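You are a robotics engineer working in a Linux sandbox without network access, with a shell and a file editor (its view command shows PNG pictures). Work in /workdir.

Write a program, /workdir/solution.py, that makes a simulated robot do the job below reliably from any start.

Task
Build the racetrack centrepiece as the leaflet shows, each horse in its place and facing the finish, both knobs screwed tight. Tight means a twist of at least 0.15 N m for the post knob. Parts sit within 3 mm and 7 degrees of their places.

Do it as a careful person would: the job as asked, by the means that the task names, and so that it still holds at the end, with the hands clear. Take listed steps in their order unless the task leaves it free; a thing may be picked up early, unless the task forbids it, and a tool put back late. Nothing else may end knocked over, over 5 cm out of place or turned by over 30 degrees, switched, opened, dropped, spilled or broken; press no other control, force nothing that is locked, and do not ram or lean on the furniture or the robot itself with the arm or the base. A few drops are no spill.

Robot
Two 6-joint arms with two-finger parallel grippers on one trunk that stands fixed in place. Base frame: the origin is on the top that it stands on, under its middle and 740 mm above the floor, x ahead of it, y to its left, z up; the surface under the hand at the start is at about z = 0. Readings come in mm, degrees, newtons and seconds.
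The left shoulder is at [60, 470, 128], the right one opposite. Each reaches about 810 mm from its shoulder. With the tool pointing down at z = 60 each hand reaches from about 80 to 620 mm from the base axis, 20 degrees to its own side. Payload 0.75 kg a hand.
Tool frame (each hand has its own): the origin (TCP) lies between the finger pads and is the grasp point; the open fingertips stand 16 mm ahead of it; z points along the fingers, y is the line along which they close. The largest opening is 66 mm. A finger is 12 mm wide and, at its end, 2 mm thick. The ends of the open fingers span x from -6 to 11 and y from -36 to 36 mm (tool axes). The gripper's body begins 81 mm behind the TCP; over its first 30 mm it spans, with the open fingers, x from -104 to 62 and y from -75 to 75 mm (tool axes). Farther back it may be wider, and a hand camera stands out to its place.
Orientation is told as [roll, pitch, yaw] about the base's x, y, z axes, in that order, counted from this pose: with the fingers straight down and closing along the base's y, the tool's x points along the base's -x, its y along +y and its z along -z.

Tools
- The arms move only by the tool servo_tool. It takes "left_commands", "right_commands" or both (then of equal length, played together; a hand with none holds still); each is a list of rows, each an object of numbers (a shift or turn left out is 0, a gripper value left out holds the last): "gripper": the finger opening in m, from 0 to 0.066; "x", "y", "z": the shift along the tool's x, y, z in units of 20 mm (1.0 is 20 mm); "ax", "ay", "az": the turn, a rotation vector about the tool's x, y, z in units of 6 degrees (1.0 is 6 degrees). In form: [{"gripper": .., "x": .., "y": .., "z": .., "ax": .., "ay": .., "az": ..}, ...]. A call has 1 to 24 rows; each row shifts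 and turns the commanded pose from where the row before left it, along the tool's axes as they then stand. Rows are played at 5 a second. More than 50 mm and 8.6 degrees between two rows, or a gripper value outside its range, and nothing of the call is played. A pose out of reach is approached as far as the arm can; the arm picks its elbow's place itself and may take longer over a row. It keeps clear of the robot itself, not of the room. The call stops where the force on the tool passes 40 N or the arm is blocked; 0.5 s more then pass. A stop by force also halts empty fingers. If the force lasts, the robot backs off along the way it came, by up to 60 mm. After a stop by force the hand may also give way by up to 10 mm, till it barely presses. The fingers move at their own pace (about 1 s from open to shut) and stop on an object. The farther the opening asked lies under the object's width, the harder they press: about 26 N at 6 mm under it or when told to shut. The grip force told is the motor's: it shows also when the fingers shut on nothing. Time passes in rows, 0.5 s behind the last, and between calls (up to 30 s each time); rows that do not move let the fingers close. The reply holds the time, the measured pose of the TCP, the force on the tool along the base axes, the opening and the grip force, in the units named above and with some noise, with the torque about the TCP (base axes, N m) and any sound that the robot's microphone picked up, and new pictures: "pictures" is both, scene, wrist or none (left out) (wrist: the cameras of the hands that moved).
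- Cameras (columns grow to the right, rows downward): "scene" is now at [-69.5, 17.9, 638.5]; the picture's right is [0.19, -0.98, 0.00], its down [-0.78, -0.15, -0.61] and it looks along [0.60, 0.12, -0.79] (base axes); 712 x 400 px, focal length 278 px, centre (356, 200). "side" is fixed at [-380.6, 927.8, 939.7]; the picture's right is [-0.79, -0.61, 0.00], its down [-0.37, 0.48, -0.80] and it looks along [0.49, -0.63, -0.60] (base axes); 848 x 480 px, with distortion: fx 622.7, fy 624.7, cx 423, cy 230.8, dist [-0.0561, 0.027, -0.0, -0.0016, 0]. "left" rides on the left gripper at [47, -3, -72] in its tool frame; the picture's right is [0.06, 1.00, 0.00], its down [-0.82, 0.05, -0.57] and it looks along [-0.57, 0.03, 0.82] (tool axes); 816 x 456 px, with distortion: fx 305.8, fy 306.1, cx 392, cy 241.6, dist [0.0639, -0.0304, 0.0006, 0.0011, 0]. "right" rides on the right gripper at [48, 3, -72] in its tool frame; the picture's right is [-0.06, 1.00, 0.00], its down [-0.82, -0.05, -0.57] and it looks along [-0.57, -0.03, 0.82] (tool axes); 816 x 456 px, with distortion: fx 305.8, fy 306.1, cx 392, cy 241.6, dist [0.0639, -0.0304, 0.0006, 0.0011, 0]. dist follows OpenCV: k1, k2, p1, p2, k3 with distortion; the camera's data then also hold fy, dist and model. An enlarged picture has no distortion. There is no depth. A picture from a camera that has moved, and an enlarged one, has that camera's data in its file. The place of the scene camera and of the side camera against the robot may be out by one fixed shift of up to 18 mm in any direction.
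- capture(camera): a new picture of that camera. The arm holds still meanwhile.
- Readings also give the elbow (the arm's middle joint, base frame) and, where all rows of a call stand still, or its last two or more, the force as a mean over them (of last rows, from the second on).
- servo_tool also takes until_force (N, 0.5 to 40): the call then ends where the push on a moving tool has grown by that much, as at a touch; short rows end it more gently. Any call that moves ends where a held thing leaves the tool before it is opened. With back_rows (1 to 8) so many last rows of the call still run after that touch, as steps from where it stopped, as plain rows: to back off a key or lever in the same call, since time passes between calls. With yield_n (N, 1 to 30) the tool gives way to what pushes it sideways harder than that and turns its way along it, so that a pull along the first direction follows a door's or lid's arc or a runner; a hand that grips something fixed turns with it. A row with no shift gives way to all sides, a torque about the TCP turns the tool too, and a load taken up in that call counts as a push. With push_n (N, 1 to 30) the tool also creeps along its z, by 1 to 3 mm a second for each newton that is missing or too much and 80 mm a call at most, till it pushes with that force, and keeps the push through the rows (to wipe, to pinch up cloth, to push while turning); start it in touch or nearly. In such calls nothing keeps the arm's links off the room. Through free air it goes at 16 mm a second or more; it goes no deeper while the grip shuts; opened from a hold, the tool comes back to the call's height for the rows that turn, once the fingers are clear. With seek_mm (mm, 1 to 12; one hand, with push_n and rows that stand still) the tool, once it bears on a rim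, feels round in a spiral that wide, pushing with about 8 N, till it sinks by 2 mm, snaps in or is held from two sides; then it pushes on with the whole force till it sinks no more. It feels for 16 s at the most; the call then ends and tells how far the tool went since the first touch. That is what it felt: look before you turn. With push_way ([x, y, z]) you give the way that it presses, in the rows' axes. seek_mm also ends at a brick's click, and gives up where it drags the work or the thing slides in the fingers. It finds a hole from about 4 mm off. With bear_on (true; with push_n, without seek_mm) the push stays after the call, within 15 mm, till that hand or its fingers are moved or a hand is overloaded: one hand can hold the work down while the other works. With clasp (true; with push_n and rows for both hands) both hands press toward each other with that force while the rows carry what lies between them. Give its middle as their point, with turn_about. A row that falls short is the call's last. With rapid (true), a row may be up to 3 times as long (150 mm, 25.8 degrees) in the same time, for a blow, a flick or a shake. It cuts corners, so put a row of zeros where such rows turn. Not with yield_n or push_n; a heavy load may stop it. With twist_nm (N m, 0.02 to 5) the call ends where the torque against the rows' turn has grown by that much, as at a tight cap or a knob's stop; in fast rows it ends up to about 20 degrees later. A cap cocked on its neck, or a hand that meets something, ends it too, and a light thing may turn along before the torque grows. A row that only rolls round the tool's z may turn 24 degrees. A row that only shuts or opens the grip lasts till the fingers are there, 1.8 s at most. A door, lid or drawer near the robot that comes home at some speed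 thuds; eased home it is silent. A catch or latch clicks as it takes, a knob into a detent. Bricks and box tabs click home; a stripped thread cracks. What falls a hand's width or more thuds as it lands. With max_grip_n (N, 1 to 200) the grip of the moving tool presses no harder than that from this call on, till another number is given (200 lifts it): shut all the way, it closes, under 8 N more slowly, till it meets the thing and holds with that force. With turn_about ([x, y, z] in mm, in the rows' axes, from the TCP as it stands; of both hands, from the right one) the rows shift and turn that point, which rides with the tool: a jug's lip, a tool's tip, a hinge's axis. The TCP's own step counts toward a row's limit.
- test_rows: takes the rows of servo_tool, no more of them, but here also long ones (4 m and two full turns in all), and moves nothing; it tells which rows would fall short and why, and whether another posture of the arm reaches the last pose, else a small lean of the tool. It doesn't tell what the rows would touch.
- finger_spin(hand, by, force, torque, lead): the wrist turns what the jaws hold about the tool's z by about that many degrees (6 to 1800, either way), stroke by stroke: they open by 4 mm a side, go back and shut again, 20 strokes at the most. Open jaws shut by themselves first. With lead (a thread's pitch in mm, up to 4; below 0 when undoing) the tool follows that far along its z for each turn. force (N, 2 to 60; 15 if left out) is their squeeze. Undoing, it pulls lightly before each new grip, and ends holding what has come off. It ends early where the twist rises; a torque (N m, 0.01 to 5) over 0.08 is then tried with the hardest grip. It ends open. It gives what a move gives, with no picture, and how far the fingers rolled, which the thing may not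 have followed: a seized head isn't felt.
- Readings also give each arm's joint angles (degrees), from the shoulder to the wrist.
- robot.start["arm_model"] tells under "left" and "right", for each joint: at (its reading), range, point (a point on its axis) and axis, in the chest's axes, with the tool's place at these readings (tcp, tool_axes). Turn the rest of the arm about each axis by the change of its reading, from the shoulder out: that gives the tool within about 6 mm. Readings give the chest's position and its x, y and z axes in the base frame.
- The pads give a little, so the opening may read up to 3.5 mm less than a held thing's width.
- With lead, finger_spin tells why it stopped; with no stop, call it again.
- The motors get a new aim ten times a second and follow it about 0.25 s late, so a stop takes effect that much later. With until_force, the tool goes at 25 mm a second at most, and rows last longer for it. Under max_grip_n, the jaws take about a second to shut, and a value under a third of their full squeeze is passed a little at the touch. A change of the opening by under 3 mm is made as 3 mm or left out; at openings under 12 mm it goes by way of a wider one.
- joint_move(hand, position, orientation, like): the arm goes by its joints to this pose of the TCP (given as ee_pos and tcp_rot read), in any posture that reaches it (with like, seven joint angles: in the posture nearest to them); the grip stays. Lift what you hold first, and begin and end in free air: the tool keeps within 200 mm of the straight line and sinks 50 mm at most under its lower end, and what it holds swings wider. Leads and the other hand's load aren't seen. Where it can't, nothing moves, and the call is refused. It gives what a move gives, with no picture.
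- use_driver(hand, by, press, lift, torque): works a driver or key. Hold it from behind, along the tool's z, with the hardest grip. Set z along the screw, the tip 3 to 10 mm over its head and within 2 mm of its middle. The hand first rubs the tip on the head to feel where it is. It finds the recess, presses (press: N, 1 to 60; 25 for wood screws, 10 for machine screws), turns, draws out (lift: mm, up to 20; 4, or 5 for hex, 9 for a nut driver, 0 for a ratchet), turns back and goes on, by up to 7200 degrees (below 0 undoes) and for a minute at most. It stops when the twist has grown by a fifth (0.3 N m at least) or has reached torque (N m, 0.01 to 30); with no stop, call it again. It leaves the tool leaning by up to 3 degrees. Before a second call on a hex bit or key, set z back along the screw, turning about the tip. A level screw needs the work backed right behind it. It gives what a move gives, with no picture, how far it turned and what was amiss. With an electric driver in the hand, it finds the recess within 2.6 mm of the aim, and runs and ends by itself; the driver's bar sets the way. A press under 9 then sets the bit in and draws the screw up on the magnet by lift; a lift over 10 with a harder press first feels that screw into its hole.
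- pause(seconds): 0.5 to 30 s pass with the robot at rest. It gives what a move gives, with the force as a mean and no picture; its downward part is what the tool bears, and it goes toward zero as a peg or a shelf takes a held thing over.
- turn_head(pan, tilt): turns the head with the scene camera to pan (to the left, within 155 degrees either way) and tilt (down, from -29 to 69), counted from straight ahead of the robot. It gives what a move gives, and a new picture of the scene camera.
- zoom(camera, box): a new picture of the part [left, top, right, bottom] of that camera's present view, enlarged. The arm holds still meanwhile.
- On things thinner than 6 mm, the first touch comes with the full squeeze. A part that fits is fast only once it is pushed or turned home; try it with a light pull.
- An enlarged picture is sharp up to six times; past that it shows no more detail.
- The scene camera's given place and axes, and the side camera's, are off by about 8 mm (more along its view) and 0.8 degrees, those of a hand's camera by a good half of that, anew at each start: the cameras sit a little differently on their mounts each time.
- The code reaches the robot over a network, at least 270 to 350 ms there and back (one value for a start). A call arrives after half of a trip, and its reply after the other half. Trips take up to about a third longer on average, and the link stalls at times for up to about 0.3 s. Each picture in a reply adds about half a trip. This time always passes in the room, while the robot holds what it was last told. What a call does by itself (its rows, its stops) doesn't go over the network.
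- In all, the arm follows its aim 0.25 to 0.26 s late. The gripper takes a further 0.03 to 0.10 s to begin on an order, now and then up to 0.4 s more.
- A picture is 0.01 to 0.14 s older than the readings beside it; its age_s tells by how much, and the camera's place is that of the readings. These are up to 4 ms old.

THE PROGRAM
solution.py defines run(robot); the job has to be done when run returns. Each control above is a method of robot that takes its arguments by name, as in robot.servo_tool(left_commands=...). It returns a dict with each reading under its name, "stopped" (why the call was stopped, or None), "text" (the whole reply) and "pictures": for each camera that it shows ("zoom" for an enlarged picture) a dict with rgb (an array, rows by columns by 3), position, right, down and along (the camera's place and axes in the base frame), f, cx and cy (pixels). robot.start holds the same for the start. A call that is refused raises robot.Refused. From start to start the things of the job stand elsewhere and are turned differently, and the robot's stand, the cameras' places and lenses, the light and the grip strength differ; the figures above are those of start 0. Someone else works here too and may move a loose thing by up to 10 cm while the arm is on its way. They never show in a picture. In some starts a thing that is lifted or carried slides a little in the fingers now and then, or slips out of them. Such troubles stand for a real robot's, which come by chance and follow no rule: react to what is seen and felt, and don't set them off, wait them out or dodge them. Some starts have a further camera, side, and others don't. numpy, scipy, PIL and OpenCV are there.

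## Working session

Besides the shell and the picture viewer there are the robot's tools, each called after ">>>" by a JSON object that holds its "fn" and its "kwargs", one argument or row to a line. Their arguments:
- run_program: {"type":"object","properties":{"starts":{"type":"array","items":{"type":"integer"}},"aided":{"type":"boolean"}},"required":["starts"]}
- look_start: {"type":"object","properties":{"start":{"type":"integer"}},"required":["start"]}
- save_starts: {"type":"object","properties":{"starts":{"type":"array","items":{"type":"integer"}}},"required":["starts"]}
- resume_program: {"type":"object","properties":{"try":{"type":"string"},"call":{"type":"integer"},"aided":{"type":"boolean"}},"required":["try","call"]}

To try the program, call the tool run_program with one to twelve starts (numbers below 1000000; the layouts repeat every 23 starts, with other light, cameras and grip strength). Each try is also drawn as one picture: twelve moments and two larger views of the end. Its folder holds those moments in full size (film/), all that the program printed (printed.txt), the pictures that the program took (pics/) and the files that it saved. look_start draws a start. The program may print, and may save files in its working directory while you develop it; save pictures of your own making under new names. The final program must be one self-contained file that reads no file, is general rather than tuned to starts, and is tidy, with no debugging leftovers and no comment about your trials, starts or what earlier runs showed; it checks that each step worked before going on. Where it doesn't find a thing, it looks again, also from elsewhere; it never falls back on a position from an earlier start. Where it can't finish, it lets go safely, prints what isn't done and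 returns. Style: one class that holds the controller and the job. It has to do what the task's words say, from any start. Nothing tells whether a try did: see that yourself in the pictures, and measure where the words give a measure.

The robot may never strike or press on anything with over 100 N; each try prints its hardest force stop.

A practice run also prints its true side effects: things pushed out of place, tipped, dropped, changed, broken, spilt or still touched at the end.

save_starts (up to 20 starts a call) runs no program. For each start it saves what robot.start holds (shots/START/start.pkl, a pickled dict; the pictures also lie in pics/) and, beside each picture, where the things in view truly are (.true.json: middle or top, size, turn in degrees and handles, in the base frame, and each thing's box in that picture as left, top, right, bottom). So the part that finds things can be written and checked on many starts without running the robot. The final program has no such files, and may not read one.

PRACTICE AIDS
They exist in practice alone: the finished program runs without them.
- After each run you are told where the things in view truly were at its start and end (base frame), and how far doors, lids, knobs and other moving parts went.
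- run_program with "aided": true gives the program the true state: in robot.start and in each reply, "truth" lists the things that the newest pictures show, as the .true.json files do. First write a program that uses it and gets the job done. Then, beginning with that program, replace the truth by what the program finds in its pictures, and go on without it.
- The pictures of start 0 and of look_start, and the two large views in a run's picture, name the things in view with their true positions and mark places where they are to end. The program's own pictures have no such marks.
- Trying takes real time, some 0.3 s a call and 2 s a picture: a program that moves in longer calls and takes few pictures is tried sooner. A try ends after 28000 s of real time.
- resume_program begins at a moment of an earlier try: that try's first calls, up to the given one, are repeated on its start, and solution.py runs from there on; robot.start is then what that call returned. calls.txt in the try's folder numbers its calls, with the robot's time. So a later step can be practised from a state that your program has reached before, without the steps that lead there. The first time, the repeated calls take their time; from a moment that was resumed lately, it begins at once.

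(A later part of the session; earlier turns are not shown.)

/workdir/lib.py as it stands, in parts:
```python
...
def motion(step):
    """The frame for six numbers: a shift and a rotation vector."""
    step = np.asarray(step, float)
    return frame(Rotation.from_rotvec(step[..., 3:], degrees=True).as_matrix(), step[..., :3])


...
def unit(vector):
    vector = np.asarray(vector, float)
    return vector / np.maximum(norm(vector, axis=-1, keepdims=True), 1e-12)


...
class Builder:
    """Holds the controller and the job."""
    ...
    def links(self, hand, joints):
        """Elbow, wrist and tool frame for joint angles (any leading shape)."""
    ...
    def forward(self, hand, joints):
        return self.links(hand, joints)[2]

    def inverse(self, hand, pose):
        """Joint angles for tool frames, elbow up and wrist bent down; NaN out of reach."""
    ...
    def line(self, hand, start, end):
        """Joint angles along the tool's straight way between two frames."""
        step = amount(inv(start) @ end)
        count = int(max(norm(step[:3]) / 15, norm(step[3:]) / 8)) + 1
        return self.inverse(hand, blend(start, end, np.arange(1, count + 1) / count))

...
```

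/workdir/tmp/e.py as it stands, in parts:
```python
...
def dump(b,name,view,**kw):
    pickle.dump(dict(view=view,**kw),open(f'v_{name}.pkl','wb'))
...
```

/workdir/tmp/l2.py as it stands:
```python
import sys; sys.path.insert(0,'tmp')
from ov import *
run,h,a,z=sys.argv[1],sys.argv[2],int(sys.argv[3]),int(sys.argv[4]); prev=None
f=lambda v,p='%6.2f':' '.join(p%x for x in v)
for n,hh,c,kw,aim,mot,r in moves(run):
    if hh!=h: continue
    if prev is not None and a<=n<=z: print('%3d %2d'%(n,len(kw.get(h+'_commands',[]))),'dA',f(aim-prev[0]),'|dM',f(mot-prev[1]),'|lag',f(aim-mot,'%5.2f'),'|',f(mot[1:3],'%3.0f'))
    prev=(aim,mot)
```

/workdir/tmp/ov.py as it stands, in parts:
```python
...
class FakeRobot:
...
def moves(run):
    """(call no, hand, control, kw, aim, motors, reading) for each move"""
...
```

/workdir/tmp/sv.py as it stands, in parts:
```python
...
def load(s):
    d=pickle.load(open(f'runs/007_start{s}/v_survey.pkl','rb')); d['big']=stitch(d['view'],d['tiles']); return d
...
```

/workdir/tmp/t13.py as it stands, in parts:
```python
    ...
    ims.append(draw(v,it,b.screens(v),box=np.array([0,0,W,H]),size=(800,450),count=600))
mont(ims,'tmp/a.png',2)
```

```bash
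cd /workdir; cat runs/010_start4/log.txt | cut -c1-260; python3 tmp/l2.py runs/010_start0 right 26 104
```

```text
A 27
B 31
C 71
D 87
E 103
[103] pick
  look purple horse 0.85 1.00 [-0.99 -1.63  0.59  0.    0.   -0.26]
  settle [-2.26 -0.1  -2.3 ] 2.26
  settle [ 0.38 -0.87  2.01] 0.95
  grip 11.2 of 13
  board [(96, 0.94), (109, 0.98)] [ 0.1  -0.04  0.    0.    0.    0.  ]
  error [(83, 0.74), (103, 0.83)] [-0.24  0.31 -0.13  0.06 -0.09 -0.02] [0.2  0.22 0.2  0.11 0.15 0.1 ]
  held [(57, 0.89), (25, 0.82)] [-0.65 -0.07 -0.24 -0.41  0.19 -0.04] [0.3  0.16 0.54 0.51 0.74 0.33]
SEEK 112 (0, 0) [-0.79  0.04 11.13] -> [-0.43 -0.93 -2.92] dt 18.9 None [-2.3, -9.4, 3.7] ['the right tool went since the first touch: [-0.4, -1.5, -3.0]']
   still [0. 0. 0. 0. 0. 0.] [-2.2, -9.3, 3.3]
   up [-6.9   1.37 10.02] lag vs old [-0.86 -3.29 -3.35  0.3   3.97 -0.79]
  board [(91, 0.95), (108, 0.98)] [-1.02 -2.18  0.    0.    0.   -0.06]
  error [(80, 0.75), (99, 0.82)] [-0.39  0.09 -0.4   0.04 -0.08 -0.03] [0.2  0.25 0.2  0.1  0.15 0.11]
  held [(53, 0.86), (20, 0.73)] [ 1.18  0.23 -2.99  1.25  0.6  -0.03] [0.32 0.22 0.67 0.87 0.94 0.34]
STOP 119 servo_tool stopped in row 2 (right hand): it sank and bears again, or is held from two sides; the commanded pose is now the measured one
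SEEK 119 (2.5, 0) [ 2.61 -0.14 11.25] -> [ 0.08  0.58 -0.12] dt 9.4 stopped in row 2 (right hand): it sank and bears again, or is held from two sides; the commanded pose is now the measured one [-1.7, -3.3, -1.0] ['the right tool went since the first touch: [-
   still [ 0.   -0.03  0.05 -0.   -0.02  0.1 ] [-2.1, -3.7, -0.4]
   up [-1.49 -1.82 14.34] lag vs old [-0.47 -2.77 -3.36  0.14  3.55 -0.29]
  board [(96, 0.95), (114, 0.98)] [-0.34 -0.2   0.    0.    0.   -0.03]
  error [(77, 0.75), (102, 0.83)] [-0.08  0.32 -0.43  0.03 -0.08  0.03] [0.2  0.24 0.19 0.1  0.15 0.11]
  held [(55, 0.87), (24, 0.81)] [ 0.02 -0.02 -0.81 -0.04 -0.34  0.07] [0.31 0.23 0.6  0.71 0.82 0.34]
STOP 126 servo_tool stopped in row 2 (right hand): it sank and bears again, or is held from two sides; the commanded pose is now the measured one
SEEK 126 (0, 2.5) [ 0.88  1.76 11.59] -> [-0.55 -0.93  0.33] dt 5.4 stopped in row 2 (right hand): it sank and bears again, or is held from two sides; the commanded pose is now the measured one [-1.9, -3.8, -0.7] ['the right tool went since the first touch: [-
   still [0. 0. 0. 0. 0. 0.] [-1.6, -2.5, -1.9]
   up [-2.01 -3.73 15.1 ] lag vs old [ 0.2  -0.17 -5.16  0.08  4.29  0.51]
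  board [(96, 0.94), (131, 0.98)] [-0.77 -1.16  0.    0.    0.   -0.01]
  error [(83, 0.73), (96, 0.82)] [-0.15  0.18 -0.18  0.06 -0.14 -0.02] [0.2  0.25 0.2  0.1  0.15 0.11]
  held [(57, 0.86), (23, 0.79)] [-0.06 -0.09 -0.46  0.28 -0.54  0.06] [0.29 0.24 0.61 0.73 0.84 0.35]
STOP 133 servo_tool stopped in row 2 (right hand): it sank and bears again, or is held from two sides; the commanded pose is now the measured one
SEEK 133 (-3, 2) [-1.09  1.66 11.28] -> [-0.42 -0.54 -0.88] dt 7.8 stopped in row 2 (right hand): it sank and bears again, or is held from two sides; the commanded pose is now the measured one [-2.0, -3.4, -1.3] ['the right tool went since the first touch: [0.
   still [0. 0. 0. 0. 0. 0.] [-1.9, -3.1, -2.1]
   up [-2.48 -4.44 13.59] lag vs old [ 0.49 -0.7  -3.86  0.01  4.09  0.81]
  board [(97, 0.94), (131, 0.97)] [-1.16 -1.89  0.    0.    0.   -0.02]
  error [(82, 0.73), (97, 0.83)] [-0.16  0.17 -0.19  0.07 -0.11 -0.04] [0.2  0.25 0.2  0.1  0.15 0.11]
  held [(57, 0.82), (21, 0.81)] [-0.16  0.04 -0.83  0.11 -0.61  0.01] [0.29 0.26 0.62 0.83 0.86 0.36]
STOP 140 servo_tool stopped in row 2 (right hand): it sank and bears again, or is held from two sides; the commanded pose is now the measured one
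SEEK 140 (0, -4) [ 0.13 -4.07 11.33] -> [0.6  0.14 0.15] dt 7.0 stopped in row 2 (right hand): it sank and bears again, or is held from two sides; the commanded pose is now the measured one [-2.3, -3.9, 0.1] ['the right tool went since the first touch: [0.2, 3
   still [-0.02  0.08 -0.13  0.02  0.19 -0.02] [-1.3, -3.5, -0.5]
   up [-1.27 -3.16 14.42] lag vs old [-0.31 -3.31 -2.46 -0.21  3.52 -0.15]
  board [(96, 0.95), (112, 0.98)] [-0.53 -0.91  0.    0.    0.    0.01]
  error [(76, 0.77), (100, 0.89)] [-0.18  0.13 -0.38  0.04 -0.09  0.02] [0.2  0.23 0.2  0.1  0.15 0.11]
  held [(52, 0.87), (21, 0.82)] [ 0.06 -0.02 -0.44 -0.16 -0.72 -0.02] [0.27 0.3  0.64 0.85 0.85 0.36]
SEEK 147 (-4, -1) [-2.68 -1.29 11.56] -> [-2.   -8.26  5.97] dt 17.4 None [-0.9, 0.1, 8.0] ['the right tool went since the first touch: [0.8, -7.3, -5.7]']
   still [0. 0. 0. 0. 0. 0.] [-0.9, 0.2, 8.3]
   up [ -5.07 -13.37  13.51] lag vs old [ 0.68 -1.01 -6.5   0.12  5.67  0.86]
real 303 cpu 22
 27 17 dA  61.14  64.65 -49.51  -0.46  -5.45   0.78 |dM  60.72  64.20 -49.03  -0.46  -5.46   0.77 |lag  0.21 -0.77 -0.40  0.01  0.13  0.05 |  42  50
 32  1 dA   0.10   0.25   0.17   0.12   0.12   0.12 |dM   0.12   0.31  -0.14   0.01   0.33   0.11 |lag  0.20 -0.83 -0.09  0.13 -0.08  0.06 |  42  50
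 33  1 dA   0.10   0.25   0.18   0.12   0.12   0.12 |dM  -0.02   0.05  -0.03   0.20   0.06  -0.04 |lag  0.32 -0.63  0.12  0.05 -0.01  0.22 |  42  50
 34  1 dA   0.10   0.25   0.17   0.12   0.12   0.12 |dM   0.20   0.26   0.11   0.01   0.13   0.20 |lag  0.22 -0.65  0.18  0.16 -0.02  0.15 |  42  50
 35  1 dA   0.10   0.25   0.18   0.12   0.12   0.12 |dM   0.05   0.13   0.67   0.12  -0.21   0.04 |lag  0.27 -0.53 -0.31  0.17  0.31  0.23 |  42  51
 36  1 dA  -0.10  -0.25  -0.18  -0.12  -0.12  -0.12 |dM   0.02   0.01  -0.02   0.00   0.11   0.02 |lag  0.15 -0.79 -0.47  0.04  0.08  0.09 |  42  51
 37  1 dA  -0.10  -0.25  -0.17  -0.12  -0.12  -0.12 |dM   0.01  -0.03   0.05  -0.11  -0.22   0.02 |lag  0.04 -1.01 -0.69  0.02  0.17 -0.06 |  42  51
 38  1 dA  -0.10  -0.25  -0.18  -0.12  -0.12  -0.12 |dM  -0.05  -0.02  -0.10  -0.20   0.13  -0.04 |lag -0.01 -1.24 -0.77  0.09 -0.08 -0.15 |  42  51
 39  1 dA  -0.10  -0.25  -0.17  -0.12  -0.12  -0.12 |dM   0.03  -0.06   0.09  -0.11  -0.23   0.04 |lag -0.14 -1.44 -1.03  0.08  0.02 -0.31 |  42  51
 40  1 dA  -0.10  -0.25  -0.17  -0.13  -0.12  -0.12 |dM  -0.15   0.03  -0.17   0.10  -0.06  -0.16 |lag -0.09 -1.72 -1.03 -0.14 -0.04 -0.28 |  42  51
 41  1 dA  -0.10  -0.25  -0.18  -0.12  -0.12  -0.12 |dM  -0.05  -0.00  -0.60  -0.12   0.10  -0.04 |lag -0.14 -1.97 -0.61 -0.15 -0.27 -0.36 |  42  50
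 42  1 dA  -0.10  -0.25  -0.17  -0.12  -0.12  -0.12 |dM  -0.11  -0.05  -0.10  -0.10  -0.15  -0.20 |lag -0.13 -2.17 -0.69 -0.17 -0.24 -0.28 |  42  50
 43  1 dA  -0.10  -0.25  -0.18  -0.12  -0.12  -0.12 |dM  -0.10  -0.11  -0.37  -0.11  -0.11  -0.09 |lag -0.13 -2.30 -0.49 -0.19 -0.25 -0.31 |  42  50
 44  1 dA  -0.10  -0.25  -0.17  -0.12  -0.12  -0.12 |dM  -0.10   0.19  -0.58  -0.08   0.09  -0.49 |lag -0.13 -2.74 -0.09 -0.23 -0.46  0.05 |  42  49
 45  1 dA  -0.10  -0.25  -0.17  -0.12  -0.12  -0.12 |dM  -0.04  -0.10   0.08  -0.20  -0.57  -0.11 |lag -0.19 -2.89 -0.34 -0.15 -0.01  0.04 |  42  49
 46  1 dA  -0.10  -0.25  -0.18  -0.12  -0.12  -0.12 |dM  -0.11  -0.37   0.09  -0.10  -0.42  -0.10 |lag -0.18 -2.77 -0.61 -0.17  0.28  0.01 |  42  49
 47  1 dA  -0.10  -0.25  -0.17  -0.12  -0.12  -0.12 |dM  -0.18  -0.04  -0.89   0.01   0.73  -0.19 |lag -0.10 -2.98  0.11 -0.31 -0.57  0.08 |  42  48
 48  1 dA  -0.10  -0.25  -0.18  -0.12  -0.12  -0.12 |dM  -0.07  -0.20  -0.01  -0.20  -0.59  -0.14 |lag -0.14 -3.03 -0.06 -0.23 -0.10  0.09 |  42  48
 49  1 dA  -0.10  -0.25  -0.17  -0.12  -0.12  -0.12 |dM  -0.01   0.01  -0.05  -0.50   0.15   0.03 |lag -0.23 -3.29 -0.18  0.14 -0.37 -0.07 |  42  48
 50  1 dA  -0.10  -0.25  -0.17  -0.12  -0.12  -0.12 |dM  -0.12  -0.41   0.05   0.02  -0.34  -0.21 |lag -0.21 -3.12 -0.41  0.00 -0.16  0.02 |  41  48
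 51  1 dA  -0.10  -0.25  -0.18  -0.12  -0.12  -0.12 |dM   0.02  -0.29   0.07  -0.20  -0.08   0.04 |lag -0.33 -3.08 -0.65  0.08 -0.20 -0.15 |  41  49
 52  1 dA  -0.10  -0.25  -0.17  -0.12  -0.12  -0.12 |dM  -0.30  -0.24  -0.55   0.04  -0.23  -0.39 |lag -0.13 -3.10 -0.28 -0.09 -0.10  0.12 |  41  48
 53  1 dA  -0.10  -0.25  -0.18  -0.12  -0.12  -0.12 |dM  -0.08  -0.33  -0.24  -0.09  -0.13  -0.07 |lag -0.15 -3.02 -0.21 -0.12 -0.09  0.06 |  40  48
 54  1 dA  -0.10  -0.25  -0.17  -0.12  -0.12  -0.12 |dM  -0.04  -0.29   0.04  -0.19  -0.15  -0.01 |lag -0.21 -2.98 -0.43 -0.06 -0.06 -0.05 |  40  48
 55  1 dA   0.10   0.25   0.17   0.12   0.12   0.12 |dM  -0.09  -0.18   0.15   0.11  -0.17  -0.10 |lag -0.02 -2.55 -0.40 -0.04  0.23  0.17 |  40  48
 56  1 dA   0.10   0.25   0.18   0.12   0.12   0.12 |dM  -0.01  -0.05   0.09   0.20   0.06  -0.03 |lag  0.09 -2.25 -0.31 -0.12  0.30  0.33 |  40  48
 57  1 dA   0.10   0.25   0.17   0.12   0.12   0.12 |dM   0.03  -0.05   0.32  -0.02   0.04   0.13 |lag  0.16 -1.95 -0.46  0.02  0.38  0.32 |  40  48
 58  1 dA   0.10   0.25   0.18   0.12   0.12   0.12 |dM  -0.01   0.04   0.06   0.00   0.10  -0.01 |lag  0.27 -1.74 -0.34  0.15  0.41  0.46 |  40  48
 59  1 dA   0.10   0.25   0.17   0.12   0.12   0.12 |dM   0.21   0.02  -0.03   0.17   0.51   0.17 |lag  0.16 -1.51 -0.13  0.10  0.02  0.41 |  40  48
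 60  1 dA   0.10   0.25   0.17   0.12   0.12   0.12 |dM   0.08   0.06   0.36  -0.01  -0.12   0.08 |lag  0.19 -1.33 -0.32  0.23  0.26  0.46 |  40  49
 61  1 dA   0.10   0.25   0.18   0.12   0.12   0.12 |dM   0.13   0.00   0.33   0.04   0.09   0.52 |lag  0.16 -1.08 -0.47  0.32  0.30  0.06 |  40  49
 62  1 dA   0.10   0.25   0.17   0.12   0.12   0.12 |dM   0.03  -0.07   0.11   0.49   0.06   0.08 |lag  0.23 -0.76 -0.41 -0.05  0.37  0.11 |  40  49
 63  1 dA   0.10   0.25   0.18   0.12   0.12   0.12 |dM   0.17   0.04  -0.06  -0.01   0.42   0.16 |lag  0.16 -0.55 -0.17  0.09  0.07  0.08 |  40  49
 64  1 dA   0.10   0.25   0.17   0.12   0.12   0.12 |dM   0.05   0.13   0.42   0.11   0.05   0.04 |lag  0.22 -0.42 -0.42  0.11  0.14  0.17 |  40  50
 65  1 dA   0.10   0.25   0.17   0.12   0.12   0.12 |dM   0.06   0.23   0.08   0.20   0.09   0.04 |lag  0.26 -0.40 -0.32  0.03  0.18  0.25 |  40  50
 66  1 dA   0.10   0.25   0.18   0.12   0.12   0.12 |dM   0.23   0.42  -0.14  -0.00   0.52   0.22 |lag  0.13 -0.57 -0.01  0.16 -0.21  0.15 |  41  49
 67  1 dA   0.10   0.25   0.17   0.12   0.12   0.12 |dM   0.03   0.03   0.22   0.20  -0.16   0.02 |lag  0.20 -0.36 -0.05  0.08  0.07  0.26 |  41  50
 68  1 dA   0.10   0.25   0.18   0.12   0.12   0.12 |dM   0.15   0.12   0.50   0.00  -0.02   0.15 |lag  0.15 -0.23 -0.38  0.21  0.21  0.24 |  41  50
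 69  1 dA   0.10   0.25   0.17   0.13   0.12   0.12 |dM   0.14   0.09   0.34   0.10  -0.03   0.23 |lag  0.11 -0.06 -0.55  0.23  0.37  0.13 |  41  51
 70  1 dA   0.10   0.25   0.17   0.12   0.12   0.12 |dM   0.00   0.39   0.04   0.32   0.16  -0.02 |lag  0.21 -0.20 -0.42  0.04  0.33  0.28 |  41  51
 71  1 dA   0.10   0.25   0.18   0.12   0.12   0.12 |dM   0.15   0.20   0.11   0.01   0.18   0.14 |lag  0.17 -0.16 -0.36  0.16  0.28  0.26 |  41  51
 72  2 dA  -0.13  -2.01   0.18  -0.20  -0.67   0.03 |dM   0.01   0.28  -0.06   0.01  -0.02   0.01 |lag  0.03 -2.45 -0.11 -0.05 -0.37  0.29 |  42  51
 73 10 dA  -0.07   0.31  -0.83  -0.05   0.42  -0.28 |dM  -0.07  -0.65  -0.24  -0.22   0.19  -0.06 |lag  0.03 -1.49 -0.71  0.12 -0.14  0.06 |  41  50
 74  2 dA   0.76   2.22  -0.91  -0.66  -0.49   0.03 |dM   0.64   0.63  -0.06  -0.53  -1.25   0.10 |lag  0.16  0.10 -1.56 -0.01  0.62 -0.00 |  42  50
 75  8 dA  -0.76  -2.22   0.91   0.66   0.49  -0.03 |dM  -0.53   0.04  -0.11   0.53   0.95   0.01 |lag -0.07 -2.16 -0.54  0.12  0.16 -0.04 |  42  50
 76  2 dA  -1.36  -0.51  -1.62  -0.38  -0.42  -0.25 |dM  -1.20  -0.11  -0.45  -0.12  -0.54  -0.19 |lag -0.23 -2.56 -1.72 -0.14  0.27 -0.10 |  42  50
 77 10 dA   1.36   0.51   1.62   0.38   0.42   0.25 |dM   1.23  -0.77   0.17   0.20   0.90   0.20 |lag -0.10 -1.27 -0.26  0.04 -0.21 -0.06 |  41  50
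 78  2 dA   0.24   2.44  -0.17   0.71  -0.52   0.27 |dM  -0.03   1.31   0.43   0.62  -1.16   0.03 |lag  0.17 -0.14 -0.86  0.14  0.44  0.19 |  42  50
 79  8 dA  -0.24  -2.44   0.17  -0.71   0.52  -0.27 |dM  -0.01  -0.35  -0.83  -0.60   1.10  -0.07 |lag -0.06 -2.23  0.13  0.03 -0.14 -0.02 |  42  50
 80  2 dA   0.53   0.22  -0.97  -0.48  -0.36   0.17 |dM   0.19   0.01  -0.45  -0.22  -0.05   0.11 |lag  0.28 -2.02 -0.38 -0.23 -0.45  0.04 |  42  49
 81 10 dA  -0.53  -0.22   0.97   0.48   0.36  -0.17 |dM  -0.19  -1.06   1.39   0.30  -0.34  -0.01 |lag -0.07 -1.17 -0.80 -0.05  0.24 -0.12 |  41  51
 82  2 dA  -0.59  -0.49  -0.21   0.28   0.17   0.28 |dM  -0.52   0.04  -0.11   0.21   0.27  -0.04 |lag -0.13 -1.70 -0.90  0.02  0.14  0.20 |  41  50
 83  8 dA   0.59   0.49   0.21  -0.28  -0.17  -0.28 |dM   0.40   0.01  -0.24  -0.20   0.04  -0.08 |lag  0.06 -1.22 -0.45 -0.06 -0.07  0.00 |  41  50
 84  2 dA  -0.38  -0.30   1.02   0.78  -0.98   1.18 |dM  -0.12   0.11   0.16   0.52  -0.69   1.04 |lag -0.21 -1.63  0.41  0.19 -0.36  0.14 |  41  50
 85 10 dA   0.38   0.30  -1.02  -0.78   0.98  -1.18 |dM   0.10   0.20  -0.53  -0.71   0.76  -1.24 |lag  0.07 -1.53 -0.07  0.13 -0.13  0.20 |  41  50
 86  2 dA   0.79   1.83   0.34  -0.16   1.14   1.53 |dM   0.51   0.28   1.15   0.12   0.28   1.20 |lag  0.35  0.01 -0.88 -0.15  0.73  0.53 |  41  51
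 87  8 dA  -0.79  -1.83  -0.34   0.16  -1.14  -1.53 |dM  -0.42   0.12  -1.67  -0.04  -0.25  -0.92 |lag -0.02 -1.93  0.45  0.05 -0.16 -0.08 |  42  49
 88  2 dA   1.05   3.08   0.46  -0.63  -0.00   0.51 |dM   0.93   1.94   0.55  -0.43  -0.18   0.26 |lag  0.11 -0.80  0.36 -0.15  0.01  0.17 |  43  50
 89  9 dA  -1.05  -1.88  -0.16   0.63   0.00  -0.51 |dM  -1.05  -2.32   0.35   0.36  -0.34  -0.77 |lag  0.10 -0.35 -0.15  0.12  0.36  0.43 |  41  50
 90  2 dA  -0.75  -0.28   0.26   0.36  -0.92  -0.52 |dM  -0.37   0.03   0.35   0.40  -0.39   0.00 |lag -0.29 -0.65 -0.24  0.08 -0.17 -0.09 |  41  51
 91  9 dA   0.75   0.28  -0.26  -0.36   0.92   0.52 |dM   0.35  -0.09  -0.22  -0.41   0.42   0.18 |lag  0.12 -0.29 -0.28  0.13  0.33  0.25 |  41  50
 92  2 dA  -0.26  -3.94   1.96  -0.26   0.26  -0.20 |dM  -0.10  -1.75   2.54  -0.07   0.11  -0.09 |lag -0.04 -2.48 -0.86 -0.06  0.48  0.14 |  39  53
 93  8 dA   0.26   3.94  -1.96   0.26  -0.26   0.20 |dM   0.12   1.71  -2.46   0.08   0.05   0.11 |lag  0.10 -0.25 -0.36  0.12  0.17  0.23 |  41  50
 94  2 dA   0.93   1.89   0.52  -1.15   0.04   0.53 |dM   0.93   2.09   0.05  -0.74   0.29   0.69 |lag  0.09 -0.46  0.11 -0.28 -0.08  0.07 |  43  50
 95  9 dA  -0.93  -1.89  -0.52   1.15  -0.04  -0.53 |dM  -1.03  -2.14   0.10   0.84  -0.30  -0.68 |lag  0.19 -0.20 -0.52  0.02  0.18  0.23 |  41  51
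 96  2 dA   0.59  -2.65   2.07  -0.69  -0.52   0.73 |dM   0.60   0.00   1.51  -0.58  -0.19   0.64 |lag  0.18 -2.85  0.04 -0.08 -0.14  0.31 |  41  52
 97  9 dA  -0.59   2.65  -2.07   0.69   0.52  -0.73 |dM  -0.60  -0.07  -1.48   0.68  -0.18  -0.75 |lag  0.19 -0.14 -0.55 -0.07  0.56  0.33 |  41  51
 98  2 dA   0.03   3.49  -0.05  -0.33  -0.29  -0.85 |dM   0.13   3.35   0.29  -0.42  -0.24  -0.43 |lag  0.09 -0.01 -0.90  0.01  0.50 -0.09 |  44  51
 99  9 dA  -0.03  -3.49   0.05   0.33   0.29   0.85 |dM  -0.14  -3.42  -0.29   0.32   0.31   0.43 |lag  0.20 -0.08 -0.55  0.02  0.49  0.34 |  41  51
100  2 dA  -0.75   0.28   0.46   0.67  -0.59   1.32 |dM  -0.29   0.57  -0.14   0.45   0.15   1.38 |lag -0.26 -0.37  0.04  0.25 -0.25  0.28 |  41  50
101  9 dA   0.75  -0.28  -0.46  -0.67   0.59  -1.32 |dM   0.40  -0.64   0.28  -0.47  -0.52  -1.26 |lag  0.09 -0.01 -0.69  0.04  0.86  0.22 |  41  51
102  2 dA  -0.17   2.48  -0.86  -0.38   0.19   0.80 |dM   0.01   2.35   0.09  -0.44   0.19   0.94 |lag -0.08  0.13 -1.64  0.10  0.86  0.08 |  43  51
103  9 dA   0.17  -2.48   0.86   0.38  -0.19  -0.80 |dM  -0.08  -2.45   0.17   0.56  -0.15  -1.03 |lag  0.17  0.10 -0.95 -0.07  0.81  0.31 |  41  51
104  9 dA -21.71 -37.78  57.99   3.56 -23.75 -46.29 |dM -21.40 -35.49  57.02   3.67 -23.03 -46.19 |lag -0.14 -2.19  0.02 -0.18  0.10  0.21 |   5 108
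```

```bash
cd /workdir; cat tmp/ov.py; cat > tmp/l3.py <<'E'
import sys,pickle; import numpy as np
run,h,a,z=sys.argv[1],sys.argv[2],int(sys.argv[3]),int(sys.argv[4])
L=pickle.load(open(run+'/log.pkl','rb'))
f=lambda v,p='%7.1f':' '.join(p%x for x in v)
for n,(c,kw,r) in enumerate(L,1):
    if a<=n<=z and h+'_joint angles' in r:
        q=np.array(r[h+'_joint angles'])[[0,1,3,4,5,6]]
        print(n,c[:5],'t%.1f'%r['t'],f(q,'%6.1f'),'|',f(r['aim'][h]-q,'%5.2f'),'|',f(r[h+'_ee_pos'],'%6.1f'),'|',f(r[h+'_force'],'%5.1f'))
E
python3 tmp/l3.py runs/010_start0 right 27 71
```

```text
import sys; sys.path.insert(0,'tmp'); sys.path.insert(0,'.')
from sv import *
def draw(view,items,screens=(),box=None,scale=1,gain=1,pad=14,count=320,size=None):
    """items: (shape,pose[,colour]); crop round the first item unless box given"""
    if box is None:
        px=project(view,carry(items[0][1],items[0][0].corners)); lo=px.min(0)-pad; hi=px.max(0)+pad
        H,W=view.rgb.shape[:2]; box=np.r_[np.clip(lo,0,(W-8,H-8)),np.clip(hi,8,(W,H))].astype(int)
    if size: scale=min(size[0]/(box[2]-box[0]),size[1]/(box[3]-box[1]))
    im=view.rgb[box[1]:box[3],box[0]:box[2],::-1]
    if gain!=1: im=(255*np.clip(im/255*gain,0,1)**0.8).astype(np.uint8)
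    im=cv2.resize(im,None,fx=scale,fy=scale,interpolation=cv2.INTER_CUBIC)
    for it in items:
        o=outline(it[0],it[1],view,screens if len(it)<4 else (),count)
        for p in (project(view,o.points)-box[:2]+.5)*scale-.5: cv2.circle(im,(int(round(p[0])),int(round(p[1]))),0 if scale<2.5 else 1,it[2] if len(it)>2 else (255,255,0),-1)
    return im
NAMES={'track fence':'fence','finish post':'post','finish banner':'banner','rose bush':'bush','podium':'podium','gold trophy':'trophy','post knob':'knob'}
def kname(t): return NAMES.get(t['name'],t['name'].replace('race',''))
def tpose(t):
    k=KINDS[kname(t)]
    return frame(turn(2,t['yaw'])@turn(1,t['tilt']),t['centre'])@shift(*-k.shape.middle)
class FakeRobot:
    def __init__(s,n): s.start=pickle.load(open(f'shots/{n}/start.pkl','rb'))
def offline(s):
    b=Builder(FakeRobot(s%23)); st=pickle.load(open(f'runs/007_start{s}/state_cal.pkl','rb')); b.__dict__.update(st)
    log=pickle.load(open(f'runs/007_start{s}/log.pkl','rb'))
    for c,kw,r in log: b.reading.update(r)
    b.parts=[]; b.trays=[]; b.bench=b.board.copy(); b.leaflet=b.board@shift(-160,175,-18)
    d=pickle.load(open(f'runs/007_start{s}/v_survey.pkl','rb')); over=d['view']
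    H,W=over.rgb.shape[:2]; xs=np.round(np.linspace(0,W,4)).astype(int); ys=np.round(np.linspace(0,H,4)).astype(int)
    for k,t in enumerate(d['tiles']):
        j,i=divmod(k,3); g=over.rgb[ys[j]:ys[j+1],xs[i]:xs[i+1]].mean((0,1))/t.rgb.mean((0,1)); t.rgb=(t.rgb*g).clip(0,255).astype(np.uint8)
    return b,stitch(over,d['tiles'])
def loadv(f,s=0):
    v,st=pickle.load(open(f,'rb')); v.rgb=np.ascontiguousarray(cv2.imdecode(v.rgb,1)[:,:,::-1])
    b=Builder(FakeRobot(0)); b.__dict__.update(st)
    for p in b.parts: p.kind=KINDS[p.name]
    for a in b.arm.values():
        if a.held: a.held.part=b.parts[a.held.part]
    return b,v
def moves(run):
    """(call no, hand, control, kw, aim, motors, reading) for each move"""
    b=Builder(FakeRobot(0)); out=[]
    for n,(c,kw,r) in enumerate(pickle.load(open(f'{run}/log.pkl','rb')),1):
        b.reading.update(r)
        for h in HANDS:
            if c in('servo_tool','joint_move') and (h+'_commands' in kw or kw.get('hand')==h): out.append((n,h,c,kw,r['aim'][h],b.read_joints(h),r))
    return out
27 servo t72.4   60.7   41.6   50.3   -0.5   85.9    1.8 |  0.24 -0.78 -0.29  0.04 -0.05  0.01 |  331.1   10.2  102.9 |  -2.3  -4.9  -0.1
28 pause t73.8   60.7   41.6   50.3   -0.5   85.8    1.8 |  0.24 -0.78 -0.29  0.04  0.05  0.01 |  331.2   10.4  102.9 |  -1.2  -3.2  -0.1
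29 pause t75.1   60.7   41.6   50.3   -0.5   85.8    1.8 |  0.24 -0.78 -0.29  0.04  0.05  0.01 |  331.2   10.4  102.9 |  -2.0  -3.7   0.6
30 pause t76.4   60.7   41.6   50.3   -0.5   85.8    1.8 |  0.24 -0.78 -0.29  0.04  0.05  0.01 |  331.2   10.4  102.9 |  -1.1  -4.3   0.5
31 pause t77.7   60.7   41.6   50.3   -0.5   85.8    1.8 |  0.24 -0.78 -0.29  0.04  0.05  0.01 |  331.2   10.4  102.9 |  -1.5  -2.6   0.9
32 servo t78.8   60.8   41.9   50.2   -0.4   86.1    1.8 |  0.24 -0.83 -0.02  0.07 -0.13  0.13 |  329.7   10.1  100.6 |  -3.9  -9.6  -1.8
33 servo t79.8   60.8   42.0   50.2   -0.3   86.2    1.8 |  0.34 -0.68  0.16  0.09 -0.10  0.26 |  329.2   10.2  100.2 |  -0.9  -2.8   0.2
34 servo t81.1   61.0   42.3   50.2   -0.3   86.4    2.0 |  0.24 -0.73  0.33  0.22 -0.18  0.18 |  327.0   10.3   97.1 |   1.4   1.8   1.2
35 servo t82.1   61.1   42.3   51.1   -0.1   86.1    2.0 |  0.24 -0.48 -0.39  0.14  0.25  0.31 |  325.3    9.1   92.3 |   2.4   3.0   1.6
36 servo t83.2   61.1   42.3   51.1   -0.1   86.1    2.0 |  0.14 -0.73 -0.57  0.02  0.12  0.18 |  325.0    8.9   92.3 |  -3.0  -7.5  -1.3
37 servo t84.2   61.1   42.3   51.1   -0.2   86.0    2.0 |  0.04 -0.98 -0.74 -0.01  0.10  0.06 |  325.5    9.3   92.3 |   1.3   2.9   0.8
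38 servo t85.3   61.1   42.3   51.0   -0.5   86.0    2.0 | -0.06 -1.23 -0.82  0.17 -0.03 -0.07 |  326.5    8.7   93.0 |  -1.5  -3.6  -0.9
39 servo t86.3   61.1   42.3   51.0   -0.5   85.9    2.0 | -0.16 -1.48 -0.99  0.04 -0.05 -0.19 |  326.8    9.1   93.1 |  -0.3   0.7  -1.1
40 servo t87.4   60.9   42.3   50.9   -0.4   85.8    1.9 | -0.06 -1.73 -1.07 -0.18 -0.08 -0.22 |  328.2    9.3   93.7 |  -2.7  -3.9  -1.5
41 servo t88.4   60.8   42.3   50.3   -0.5   85.8    1.8 | -0.06 -1.98 -0.64 -0.21 -0.20 -0.24 |  329.9   10.5   96.9 |  -1.9  -2.2  -2.2
42 servo t89.5   60.8   42.2   50.2   -0.6   85.7    1.7 | -0.16 -2.13 -0.72 -0.23 -0.23 -0.27 |  331.6   10.6   97.9 |  -2.8  -3.9  -2.3
43 servo t90.5   60.7   42.2   49.6   -0.7   85.8    1.6 | -0.16 -2.38 -0.29 -0.26 -0.45 -0.29 |  333.7   11.5  101.0 |  -2.5  -4.3  -2.6
44 servo t91.5   60.6   42.2   49.4   -0.9   85.6    1.0 | -0.16 -2.63 -0.27 -0.18 -0.38  0.18 |  335.6   12.4  102.3 |  -2.4  -2.9  -3.3
45 servo t92.6   60.5   42.2   49.3   -1.0   85.1    1.0 | -0.16 -2.88 -0.34 -0.21 -0.00  0.06 |  337.4   13.4  103.0 |   2.9   5.6  -0.2
46 servo t93.7   60.4   41.9   49.3   -1.2   84.8    0.9 | -0.16 -2.83 -0.52 -0.13  0.17  0.03 |  339.3   13.8  106.2 |   4.3   8.6   0.9
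47 servo t94.7   60.3   41.8   48.5   -1.2   85.5    0.7 | -0.16 -2.98  0.11 -0.26 -0.65  0.11 |  341.1   13.5  111.3 |  -2.2  -2.6  -3.9
48 servo t95.7   60.2   41.6   48.4   -1.4   84.9    0.6 | -0.16 -3.03  0.03 -0.18 -0.18  0.08 |  343.3   14.7  113.5 |   5.8  10.1   1.1
49 servo t96.8   60.1   41.6   48.5   -1.8   84.9    0.5 | -0.16 -3.28 -0.24  0.09 -0.30  0.06 |  344.7   13.5  113.7 |  -0.5  -0.4  -3.1
50 servo t97.8   60.0   41.2   48.4   -1.8   84.7    0.4 | -0.16 -3.13 -0.32 -0.03 -0.23  0.03 |  346.2   13.9  117.6 |   1.6   2.2  -0.8
51 servo t98.8   60.0   41.0   48.4   -2.0   84.7    0.3 | -0.26 -3.18 -0.49  0.04 -0.35  0.01 |  346.7   13.7  120.1 |  -0.1   1.0  -2.7
52 servo t99.9   59.8   40.7   47.9   -2.0   84.4    0.1 | -0.16 -3.13 -0.17 -0.08 -0.18  0.08 |  350.4   14.6  125.6 |  -2.6  -1.5  -3.4
53 servo t100.9   59.7   40.4   47.7   -2.1   84.3    0.0 | -0.16 -3.08 -0.14 -0.11 -0.20  0.06 |  352.0   15.1  130.3 |   4.2   6.3   0.5
54 servo t102.0   59.6   40.1   47.7   -2.2   84.2   -0.1 | -0.16 -3.03 -0.32 -0.13 -0.23  0.03 |  353.1   14.9  133.0 |   2.9   6.1  -0.7
55 servo t103.0   59.6   39.8   48.0   -2.2   83.9   -0.1 | -0.06 -2.48 -0.44 -0.01  0.20  0.16 |  353.6   14.7  134.0 |   5.0   9.1   0.9
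56 servo t104.1   59.6   39.8   48.0   -2.0   84.0   -0.1 |  0.04 -2.23 -0.27 -0.08  0.22  0.28 |  352.8   14.6  133.9 |   3.1   4.4   0.1
57 servo t105.1   59.6   39.8   48.2   -1.9   84.1   -0.1 |  0.14 -1.98 -0.29 -0.06  0.25  0.41 |  352.0   13.7  132.6 |   2.0   2.9   0.0
58 servo t106.2   59.6   39.9   48.3   -1.9   84.1   -0.1 |  0.24 -1.83 -0.22  0.07  0.37  0.53 |  351.8   13.2  131.8 |   4.7   7.3   2.1
59 servo t107.2   59.8   39.9   48.4   -1.8   84.6    0.1 |  0.14 -1.58 -0.14  0.09 -0.00  0.46 |  348.7   13.1  131.5 |   0.4  -0.8   0.7
60 servo t108.3   59.8   39.9   48.8   -1.8   84.5    0.1 |  0.24 -1.33 -0.37  0.22  0.22  0.58 |  347.7   12.8  128.9 |   1.3   0.7  -0.7
61 servo t109.3   60.0   39.9   49.1   -1.8   84.5    0.7 |  0.14 -1.08 -0.49  0.34  0.35  0.11 |  345.8   12.3  127.0 |   1.2   1.1   0.5
62 servo t110.3   60.0   39.9   49.1   -1.3   84.7    0.7 |  0.24 -0.83 -0.32 -0.03  0.27  0.23 |  343.8   12.8  127.0 |  -0.1  -2.1  -1.1
63 servo t111.4   60.2   39.9   49.1   -1.3   85.1    0.9 |  0.14 -0.58 -0.14  0.09 -0.00  0.16 |  341.8   12.5  126.8 |   1.0   2.1   1.9
64 servo t112.4   60.2   40.0   49.4   -1.2   85.2    1.0 |  0.24 -0.43 -0.27  0.12  0.02  0.18 |  340.3   11.5  123.2 |  -3.8  -6.8  -0.2
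65 servo t113.5   60.3   40.3   49.5   -1.0   85.3    1.0 |  0.24 -0.48 -0.19  0.04  0.05  0.31 |  338.9   11.6  120.5 |  -2.0  -3.7  -0.7
66 servo t114.6   60.5   40.6   49.5   -1.0   85.7    1.2 |  0.14 -0.53 -0.02  0.17 -0.23  0.23 |  336.3   11.5  117.0 |  -1.8  -5.2  -1.2
67 servo t115.7   60.5   40.7   49.6   -0.8   85.7    1.3 |  0.24 -0.38  0.06  0.09 -0.10  0.26 |  335.3   11.8  115.5 |   1.5   1.8   3.1
68 servo t116.8   60.7   40.9   50.1   -0.8   85.6    1.4 |  0.14 -0.33 -0.27  0.22  0.12  0.28 |  333.2   11.0  111.6 |   1.4   1.7   2.8
69 servo t117.8   60.8   41.0   50.3   -0.6   85.6    1.6 |  0.14 -0.18 -0.29  0.14  0.25  0.21 |  331.2   10.8  108.9 |   1.9   1.7   2.1
70 servo t118.9   60.8   41.4   50.4   -0.4   85.8    1.6 |  0.24 -0.33 -0.22  0.07  0.17  0.33 |  329.8   10.6  104.9 |  -0.9  -1.3   1.2
71 servo t119.9   61.0   41.5   50.7   -0.4   85.8    1.7 |  0.14 -0.18 -0.34  0.19  0.30  0.36 |  328.0   10.3  102.3 |  -0.2  -1.2   2.5
```

```bash
cd /workdir; cat > tmp/l4.py <<'E'
import sys,glob; sys.path.insert(0,'tmp')
from ov import *
B=Builder(FakeRobot(0)); D=[]
for run in sorted(glob.glob('runs/00[789]_*')+glob.glob('runs/010*')):
    prev={}
    try: M=moves(run)
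    except Exception as e: print(run,e); continue
    for n,h,c,kw,aim,mot,r in M:
        if run.startswith('runs/010') and 27<n: continue
        if c=='servo_tool' and not r['stopped'] and 'push_n' not in kw and 'out of reach' not in r['text'] and h in prev:
            P=B.forward(h,aim); A=[aim]
            for row in kw[h+'_commands'][::-1]:
                P=P@inv(motion(np.array([row.get(k,0) for k in('x','y','z','ax','ay','az')])*(20,20,20,6,6,6))); A.append(B.inverse(h,P))
            A=np.array(A); 
            # last monotone run length per joint
            d=-np.diff(A,axis=0); runl=np.zeros(6); last=np.zeros(6)
            for j in range(6):
                dd=d[np.abs(d[:,j])>1e-3,j]
                if len(dd):
                    k=np.argmax(np.r_[np.sign(dd)!=np.sign(dd[0]),True]); runl[j]=dd[:k].sum(); last[j]=dd[0]
            rest=sum(1 for row in kw[h+'_commands'] if 'x' not in row)
            D.append((run,h,n,mot,aim-mot,runl,last,rest,np.abs(r[h+'_force']).max()))
        prev[h]=1
pickle.dump(D,open('tmp/lagdata.pkl','wb')); print(len(D))
E
python3 tmp/l4.py
cat > tmp/l5.py <<'E'
import sys,glob; sys.path.insert(0,'tmp')
from ov import *
B=Builder(FakeRobot(0)); D=pickle.load(open('tmp/lagdata.pkl','rb'))
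import collections
F=[]
for run,h,n,mot,lag,runl,last,rest,f in D:
    e,w,t=B.links(h,mot); s=B.arm[h].shoulder; out=unit((w-s)*(1,1,0))
    F.append([(e-s)@out/300,(w-e)@out/300,(t[:3,3]-w)@out/250])
F=np.array(F); lag=np.array([d[4] for d in D]); runl=np.array([d[5] for d in D]); last=np.array([d[6] for d in D]); rest=np.array([d[7] for d in D]); runs=np.array([d[0][5:]+d[1][0] for d in D])
for j,thr in enumerate((1.5,5,3,1.5,2,2)):
    for sg in (-1,1):
        m=(runl[:,j]*sg>thr)&(np.abs(lag[:,j])<6)
        X=np.c_[np.ones(m.sum()),F[m]]; c=np.linalg.lstsq(X,lag[m,j],rcond=None)[0]; res=lag[m,j]-X@c
        print(j,sg,m.sum(),'mean %.2f sd %.2f'%(lag[m,j].mean(),lag[m,j].std()),c.round(2),'res %.2f'%res.std(), 'per-run means sd %.2f'%np.std([res[runs[m]==r].mean() for r in set(runs[m])]), 'within %.2f'%np.sqrt(np.mean([res[runs[m]==r].var(ddof=1) for r in set(runs[m]) if (runs[m]==r).sum()>1])))
E
python3 tmp/l5.py
```

```text
548
0 -1 184 mean -0.20 sd 0.22 [ 0.11  0.04 -0.34  0.1 ] res 0.22 per-run means sd 0.06 within 0.18
0 1 164 mean 0.22 sd 0.56 [ 0.67  0.09 -0.55 -0.35] res 0.55 per-run means sd 0.10 within 0.36
1 -1 209 mean -1.91 sd 0.79 [ 2.71 -0.99 -4.27 -1.65] res 0.64 per-run means sd 0.16 within 0.50
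1 1 194 mean -0.14 sd 0.59 [ 1.83 -0.36 -1.87 -0.4 ] res 0.53 per-run means sd 0.19 within 0.38
2 -1 214 mean -0.74 sd 0.75 [-2.26 -0.02  1.59 -1.13] res 0.74 per-run means sd 0.28 within 0.61
2 1 220 mean 0.10 sd 0.48 [ 0.75  0.23 -0.75 -0.01] res 0.47 per-run means sd 0.10 within 0.35
3 -1 120 mean -0.25 sd 0.87 [-0.7  -0.53  0.73  0.76] res 0.83 per-run means sd 0.09 within 0.49
3 1 186 mean 0.24 sd 0.30 [ 2.32 -0.   -2.12 -0.27] res 0.26 per-run means sd 0.07 within 0.24
4 -1 192 mean -0.28 sd 0.64 [-1.65  0.25  1.42 -0.67] res 0.62 per-run means sd 0.15 within 0.42
4 1 241 mean 0.19 sd 0.62 [-0.05 -0.24  0.38 -0.79] res 0.61 per-run means sd 0.11 within 0.45
5 -1 155 mean -0.27 sd 0.33 [-2.1   0.09  1.97 -0.49] res 0.31 per-run means sd 0.12 within 0.26
5 1 190 mean 0.27 sd 0.48 [-0.65 -0.4   1.17 -0.63] res 0.46 per-run means sd 0.14 within 0.33
```

```bash
cd /workdir; cat >> tmp/l5.py <<'E'
print()
import matplotlib; matplotlib.use('Agg'); import matplotlib.pyplot as plt
fig,ax=plt.subplots(2,3,figsize=(15,9))
G={1:F@(1,0.75,0.3),2:F@(0,1,0.45),4:F[:,2]}
for k,j in enumerate((1,2,4)):
    thr=(1.5,5,3,1.5,2,2)[j]
    for sg,col in((-1,'b'),(1,'r')):
        m=(runl[:,j]*sg>thr)
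        ax[0,k].scatter(G[j][m],lag[m,j],s=8,c=col); ax[0,k].set_ylim(-4,2); ax[0,k].grid()
        ax[1,k].scatter(np.array([d[2] for d in D])[m],lag[m,j],s=8,c=col); ax[1,k].set_ylim(-4,2); ax[1,k].grid()
plt.tight_layout(); plt.savefig('tmp/a.png',dpi=80)
E
python3 tmp/l5.py | tail -3
```

```text
5 -1 155 mean -0.27 sd 0.33 [-2.1   0.09  1.97 -0.49] res 0.31 per-run means sd 0.12 within 0.26
5 1 190 mean 0.27 sd 0.48 [-0.65 -0.4   1.17 -0.63] res 0.46 per-run means sd 0.14 within 0.33
Traceback (most recent call last):
  File "/workdir/tmp/l5.py", line 16, in <module>
    import matplotlib; matplotlib.use('Agg'); import matplotlib.pyplot as plt
    ^^^^^^^^^^^^^^^^^
ModuleNotFoundError: No module named 'matplotlib'
```

```bash
cd /workdir; cat > tmp/plot.py <<'E'
import numpy as np, cv2
def scat(series,ylim=None,xlim=None,size=(480,340),title=''):
    W,H=size; im=np.full((H,W,3),255,np.uint8)
    X=np.concatenate([np.asarray(s[0],float) for s in series]); Y=np.concatenate([np.asarray(s[1],float) for s in series])
    xlim=xlim or (np.nanmin(X),np.nanmax(X)); ylim=ylim or (np.nanmin(Y),np.nanmax(Y))
    px=lambda x:int(35+(x-xlim[0])/(xlim[1]-xlim[0]+1e-9)*(W-45)); py=lambda y:int(H-20-(y-ylim[0])/(ylim[1]-ylim[0]+1e-9)*(H-35))
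    for y in np.linspace(*ylim,7): cv2.line(im,(35,py(y)),(W-10,py(y)),(220,220,220)); cv2.putText(im,'%.3g'%y,(0,py(y)+4),0,.35,(0,0,0))
    for x in np.linspace(*xlim,6): cv2.line(im,(px(x),15),(px(x),H-20),(220,220,220)); cv2.putText(im,'%.3g'%x,(px(x)-12,H-5),0,.35,(0,0,0))
    for s,c in zip(series,[(255,0,0),(0,0,255),(0,150,0),(0,0,0),(200,0,200),(0,160,220)]*9):
        for x,y in zip(s[0],s[1]):
            if np.isfinite(x+y): cv2.circle(im,(px(x),py(y)),1,c,-1)
    cv2.putText(im,title,(40,12),0,.4,(0,0,0)); return im
def grid(ims,cols,out='tmp/a.png'):
    ims=ims+[np.full_like(ims[0],255)]*(-len(ims)%cols); cv2.imwrite(out,np.vstack([np.hstack(ims[i:i+cols]) for i in range(0,len(ims),cols)]))
E
sed -i '/^print()/,$d' tmp/l5.py; cat >> tmp/l5.py <<'E'
from plot import *
G={1:F@(1,0.75,0.3),2:F@(0,1,0.45),4:F[:,2]}; N=np.array([d[2] for d in D]); ims=[]
for X in (G,{j:N for j in G}):
  for j in (1,2,4):
    thr=(1.5,5,3,1.5,2,2)[j]
    ims.append(scat([(X[j][m],lag[m,j]) for m in (runl[:,j]<-thr,runl[:,j]>thr)],(-4,2),title=f'joint {j}'))
grid(ims,3)
E
python3 tmp/l5.py | tail -1
```

```text
5 1 190 mean 0.27 sd 0.48 [-0.65 -0.4   1.17 -0.63] res 0.46 per-run means sd 0.14 within 0.33
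```

View /workdir/tmp/a.png

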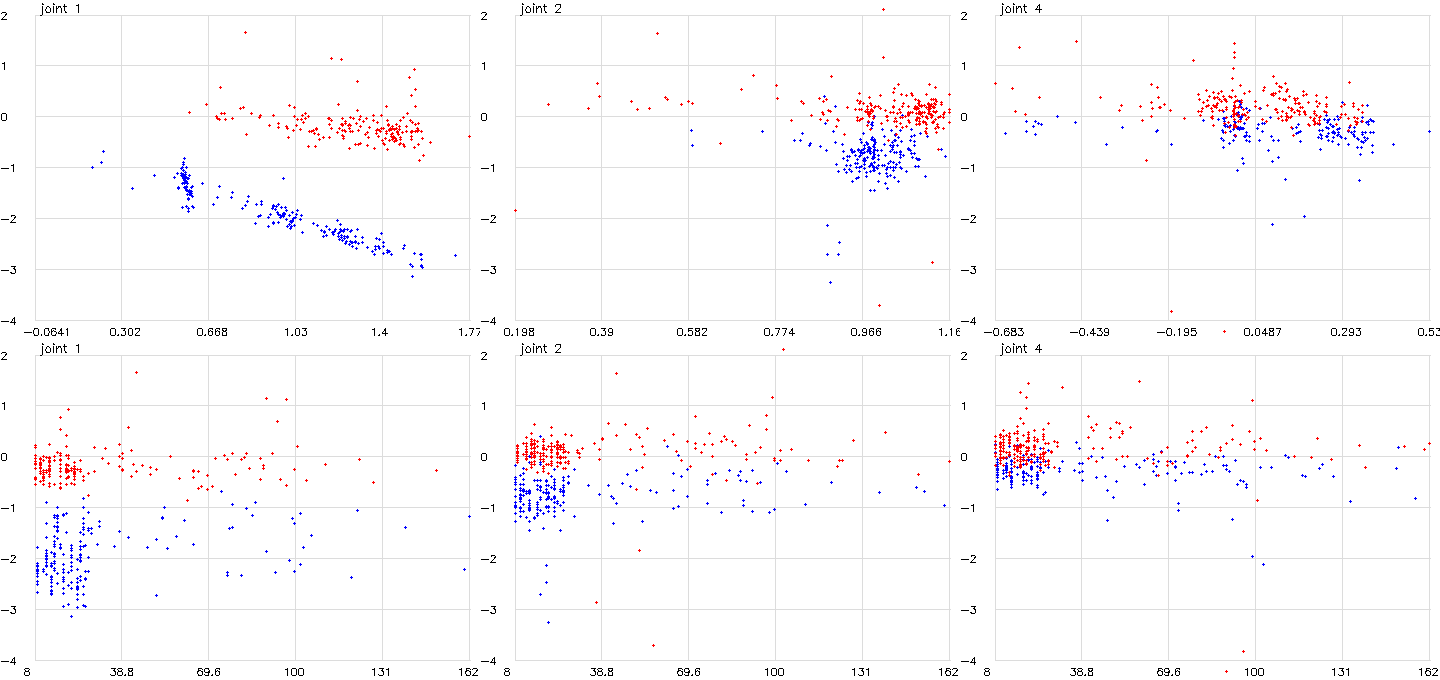

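```bash
cd /workdir; sed -i '/^from plot/,$d' tmp/l5.py; cat >> tmp/l5.py <<'E'
from plot import *
from scipy.optimize import least_squares
N=np.array([d[2] for d in D]); R=np.full(lag.shape,np.nan)
for j,thr in enumerate((1.5,4,2.5,1.5,2,2)):
    for sg in (-1,1):
        m=(runl[:,j]*sg>thr)
        X=np.c_[np.ones(m.sum()),{1:F,2:F[:,1:],4:F[:,2:]}.get(j,F[:,:0])[m]]
        r=least_squares(lambda c:X@c-lag[m,j],np.zeros(X.shape[1]),loss='cauchy',f_scale=.2); R[m,j]=-r.fun
        print(j,sg,r.x.round(2),'mad %.2f'%(1.48*np.median(np.abs(r.fun))))
ims=[scat([(R[:,a],R[:,b])],(-1.5,1.5),(-1.5,1.5),title=f'{a} vs {b}') for a,b in((1,2),(2,4),(1,4),(0,3),(0,5),(3,5))]
grid(ims,3)
E
python3 tmp/l5.py | tail -12
```

```text
0 -1 [-0.18] mad 0.12
0 1 [0.16] mad 0.13
1 -1 [-0.71 -1.55 -0.9  -0.31] mad 0.16
1 1 [ 0.75 -0.37 -0.8   0.03] mad 0.18
2 -1 [ 0.11 -0.86 -0.29] mad 0.32
2 1 [ 0.86 -0.79 -0.04] mad 0.20
3 -1 [-0.21] mad 0.23
3 1 [0.23] mad 0.21
4 -1 [-0.24 -0.19] mad 0.20
4 1 [ 0.17 -0.38] mad 0.24
5 -1 [-0.23] mad 0.23
5 1 [0.2] mad 0.23
```

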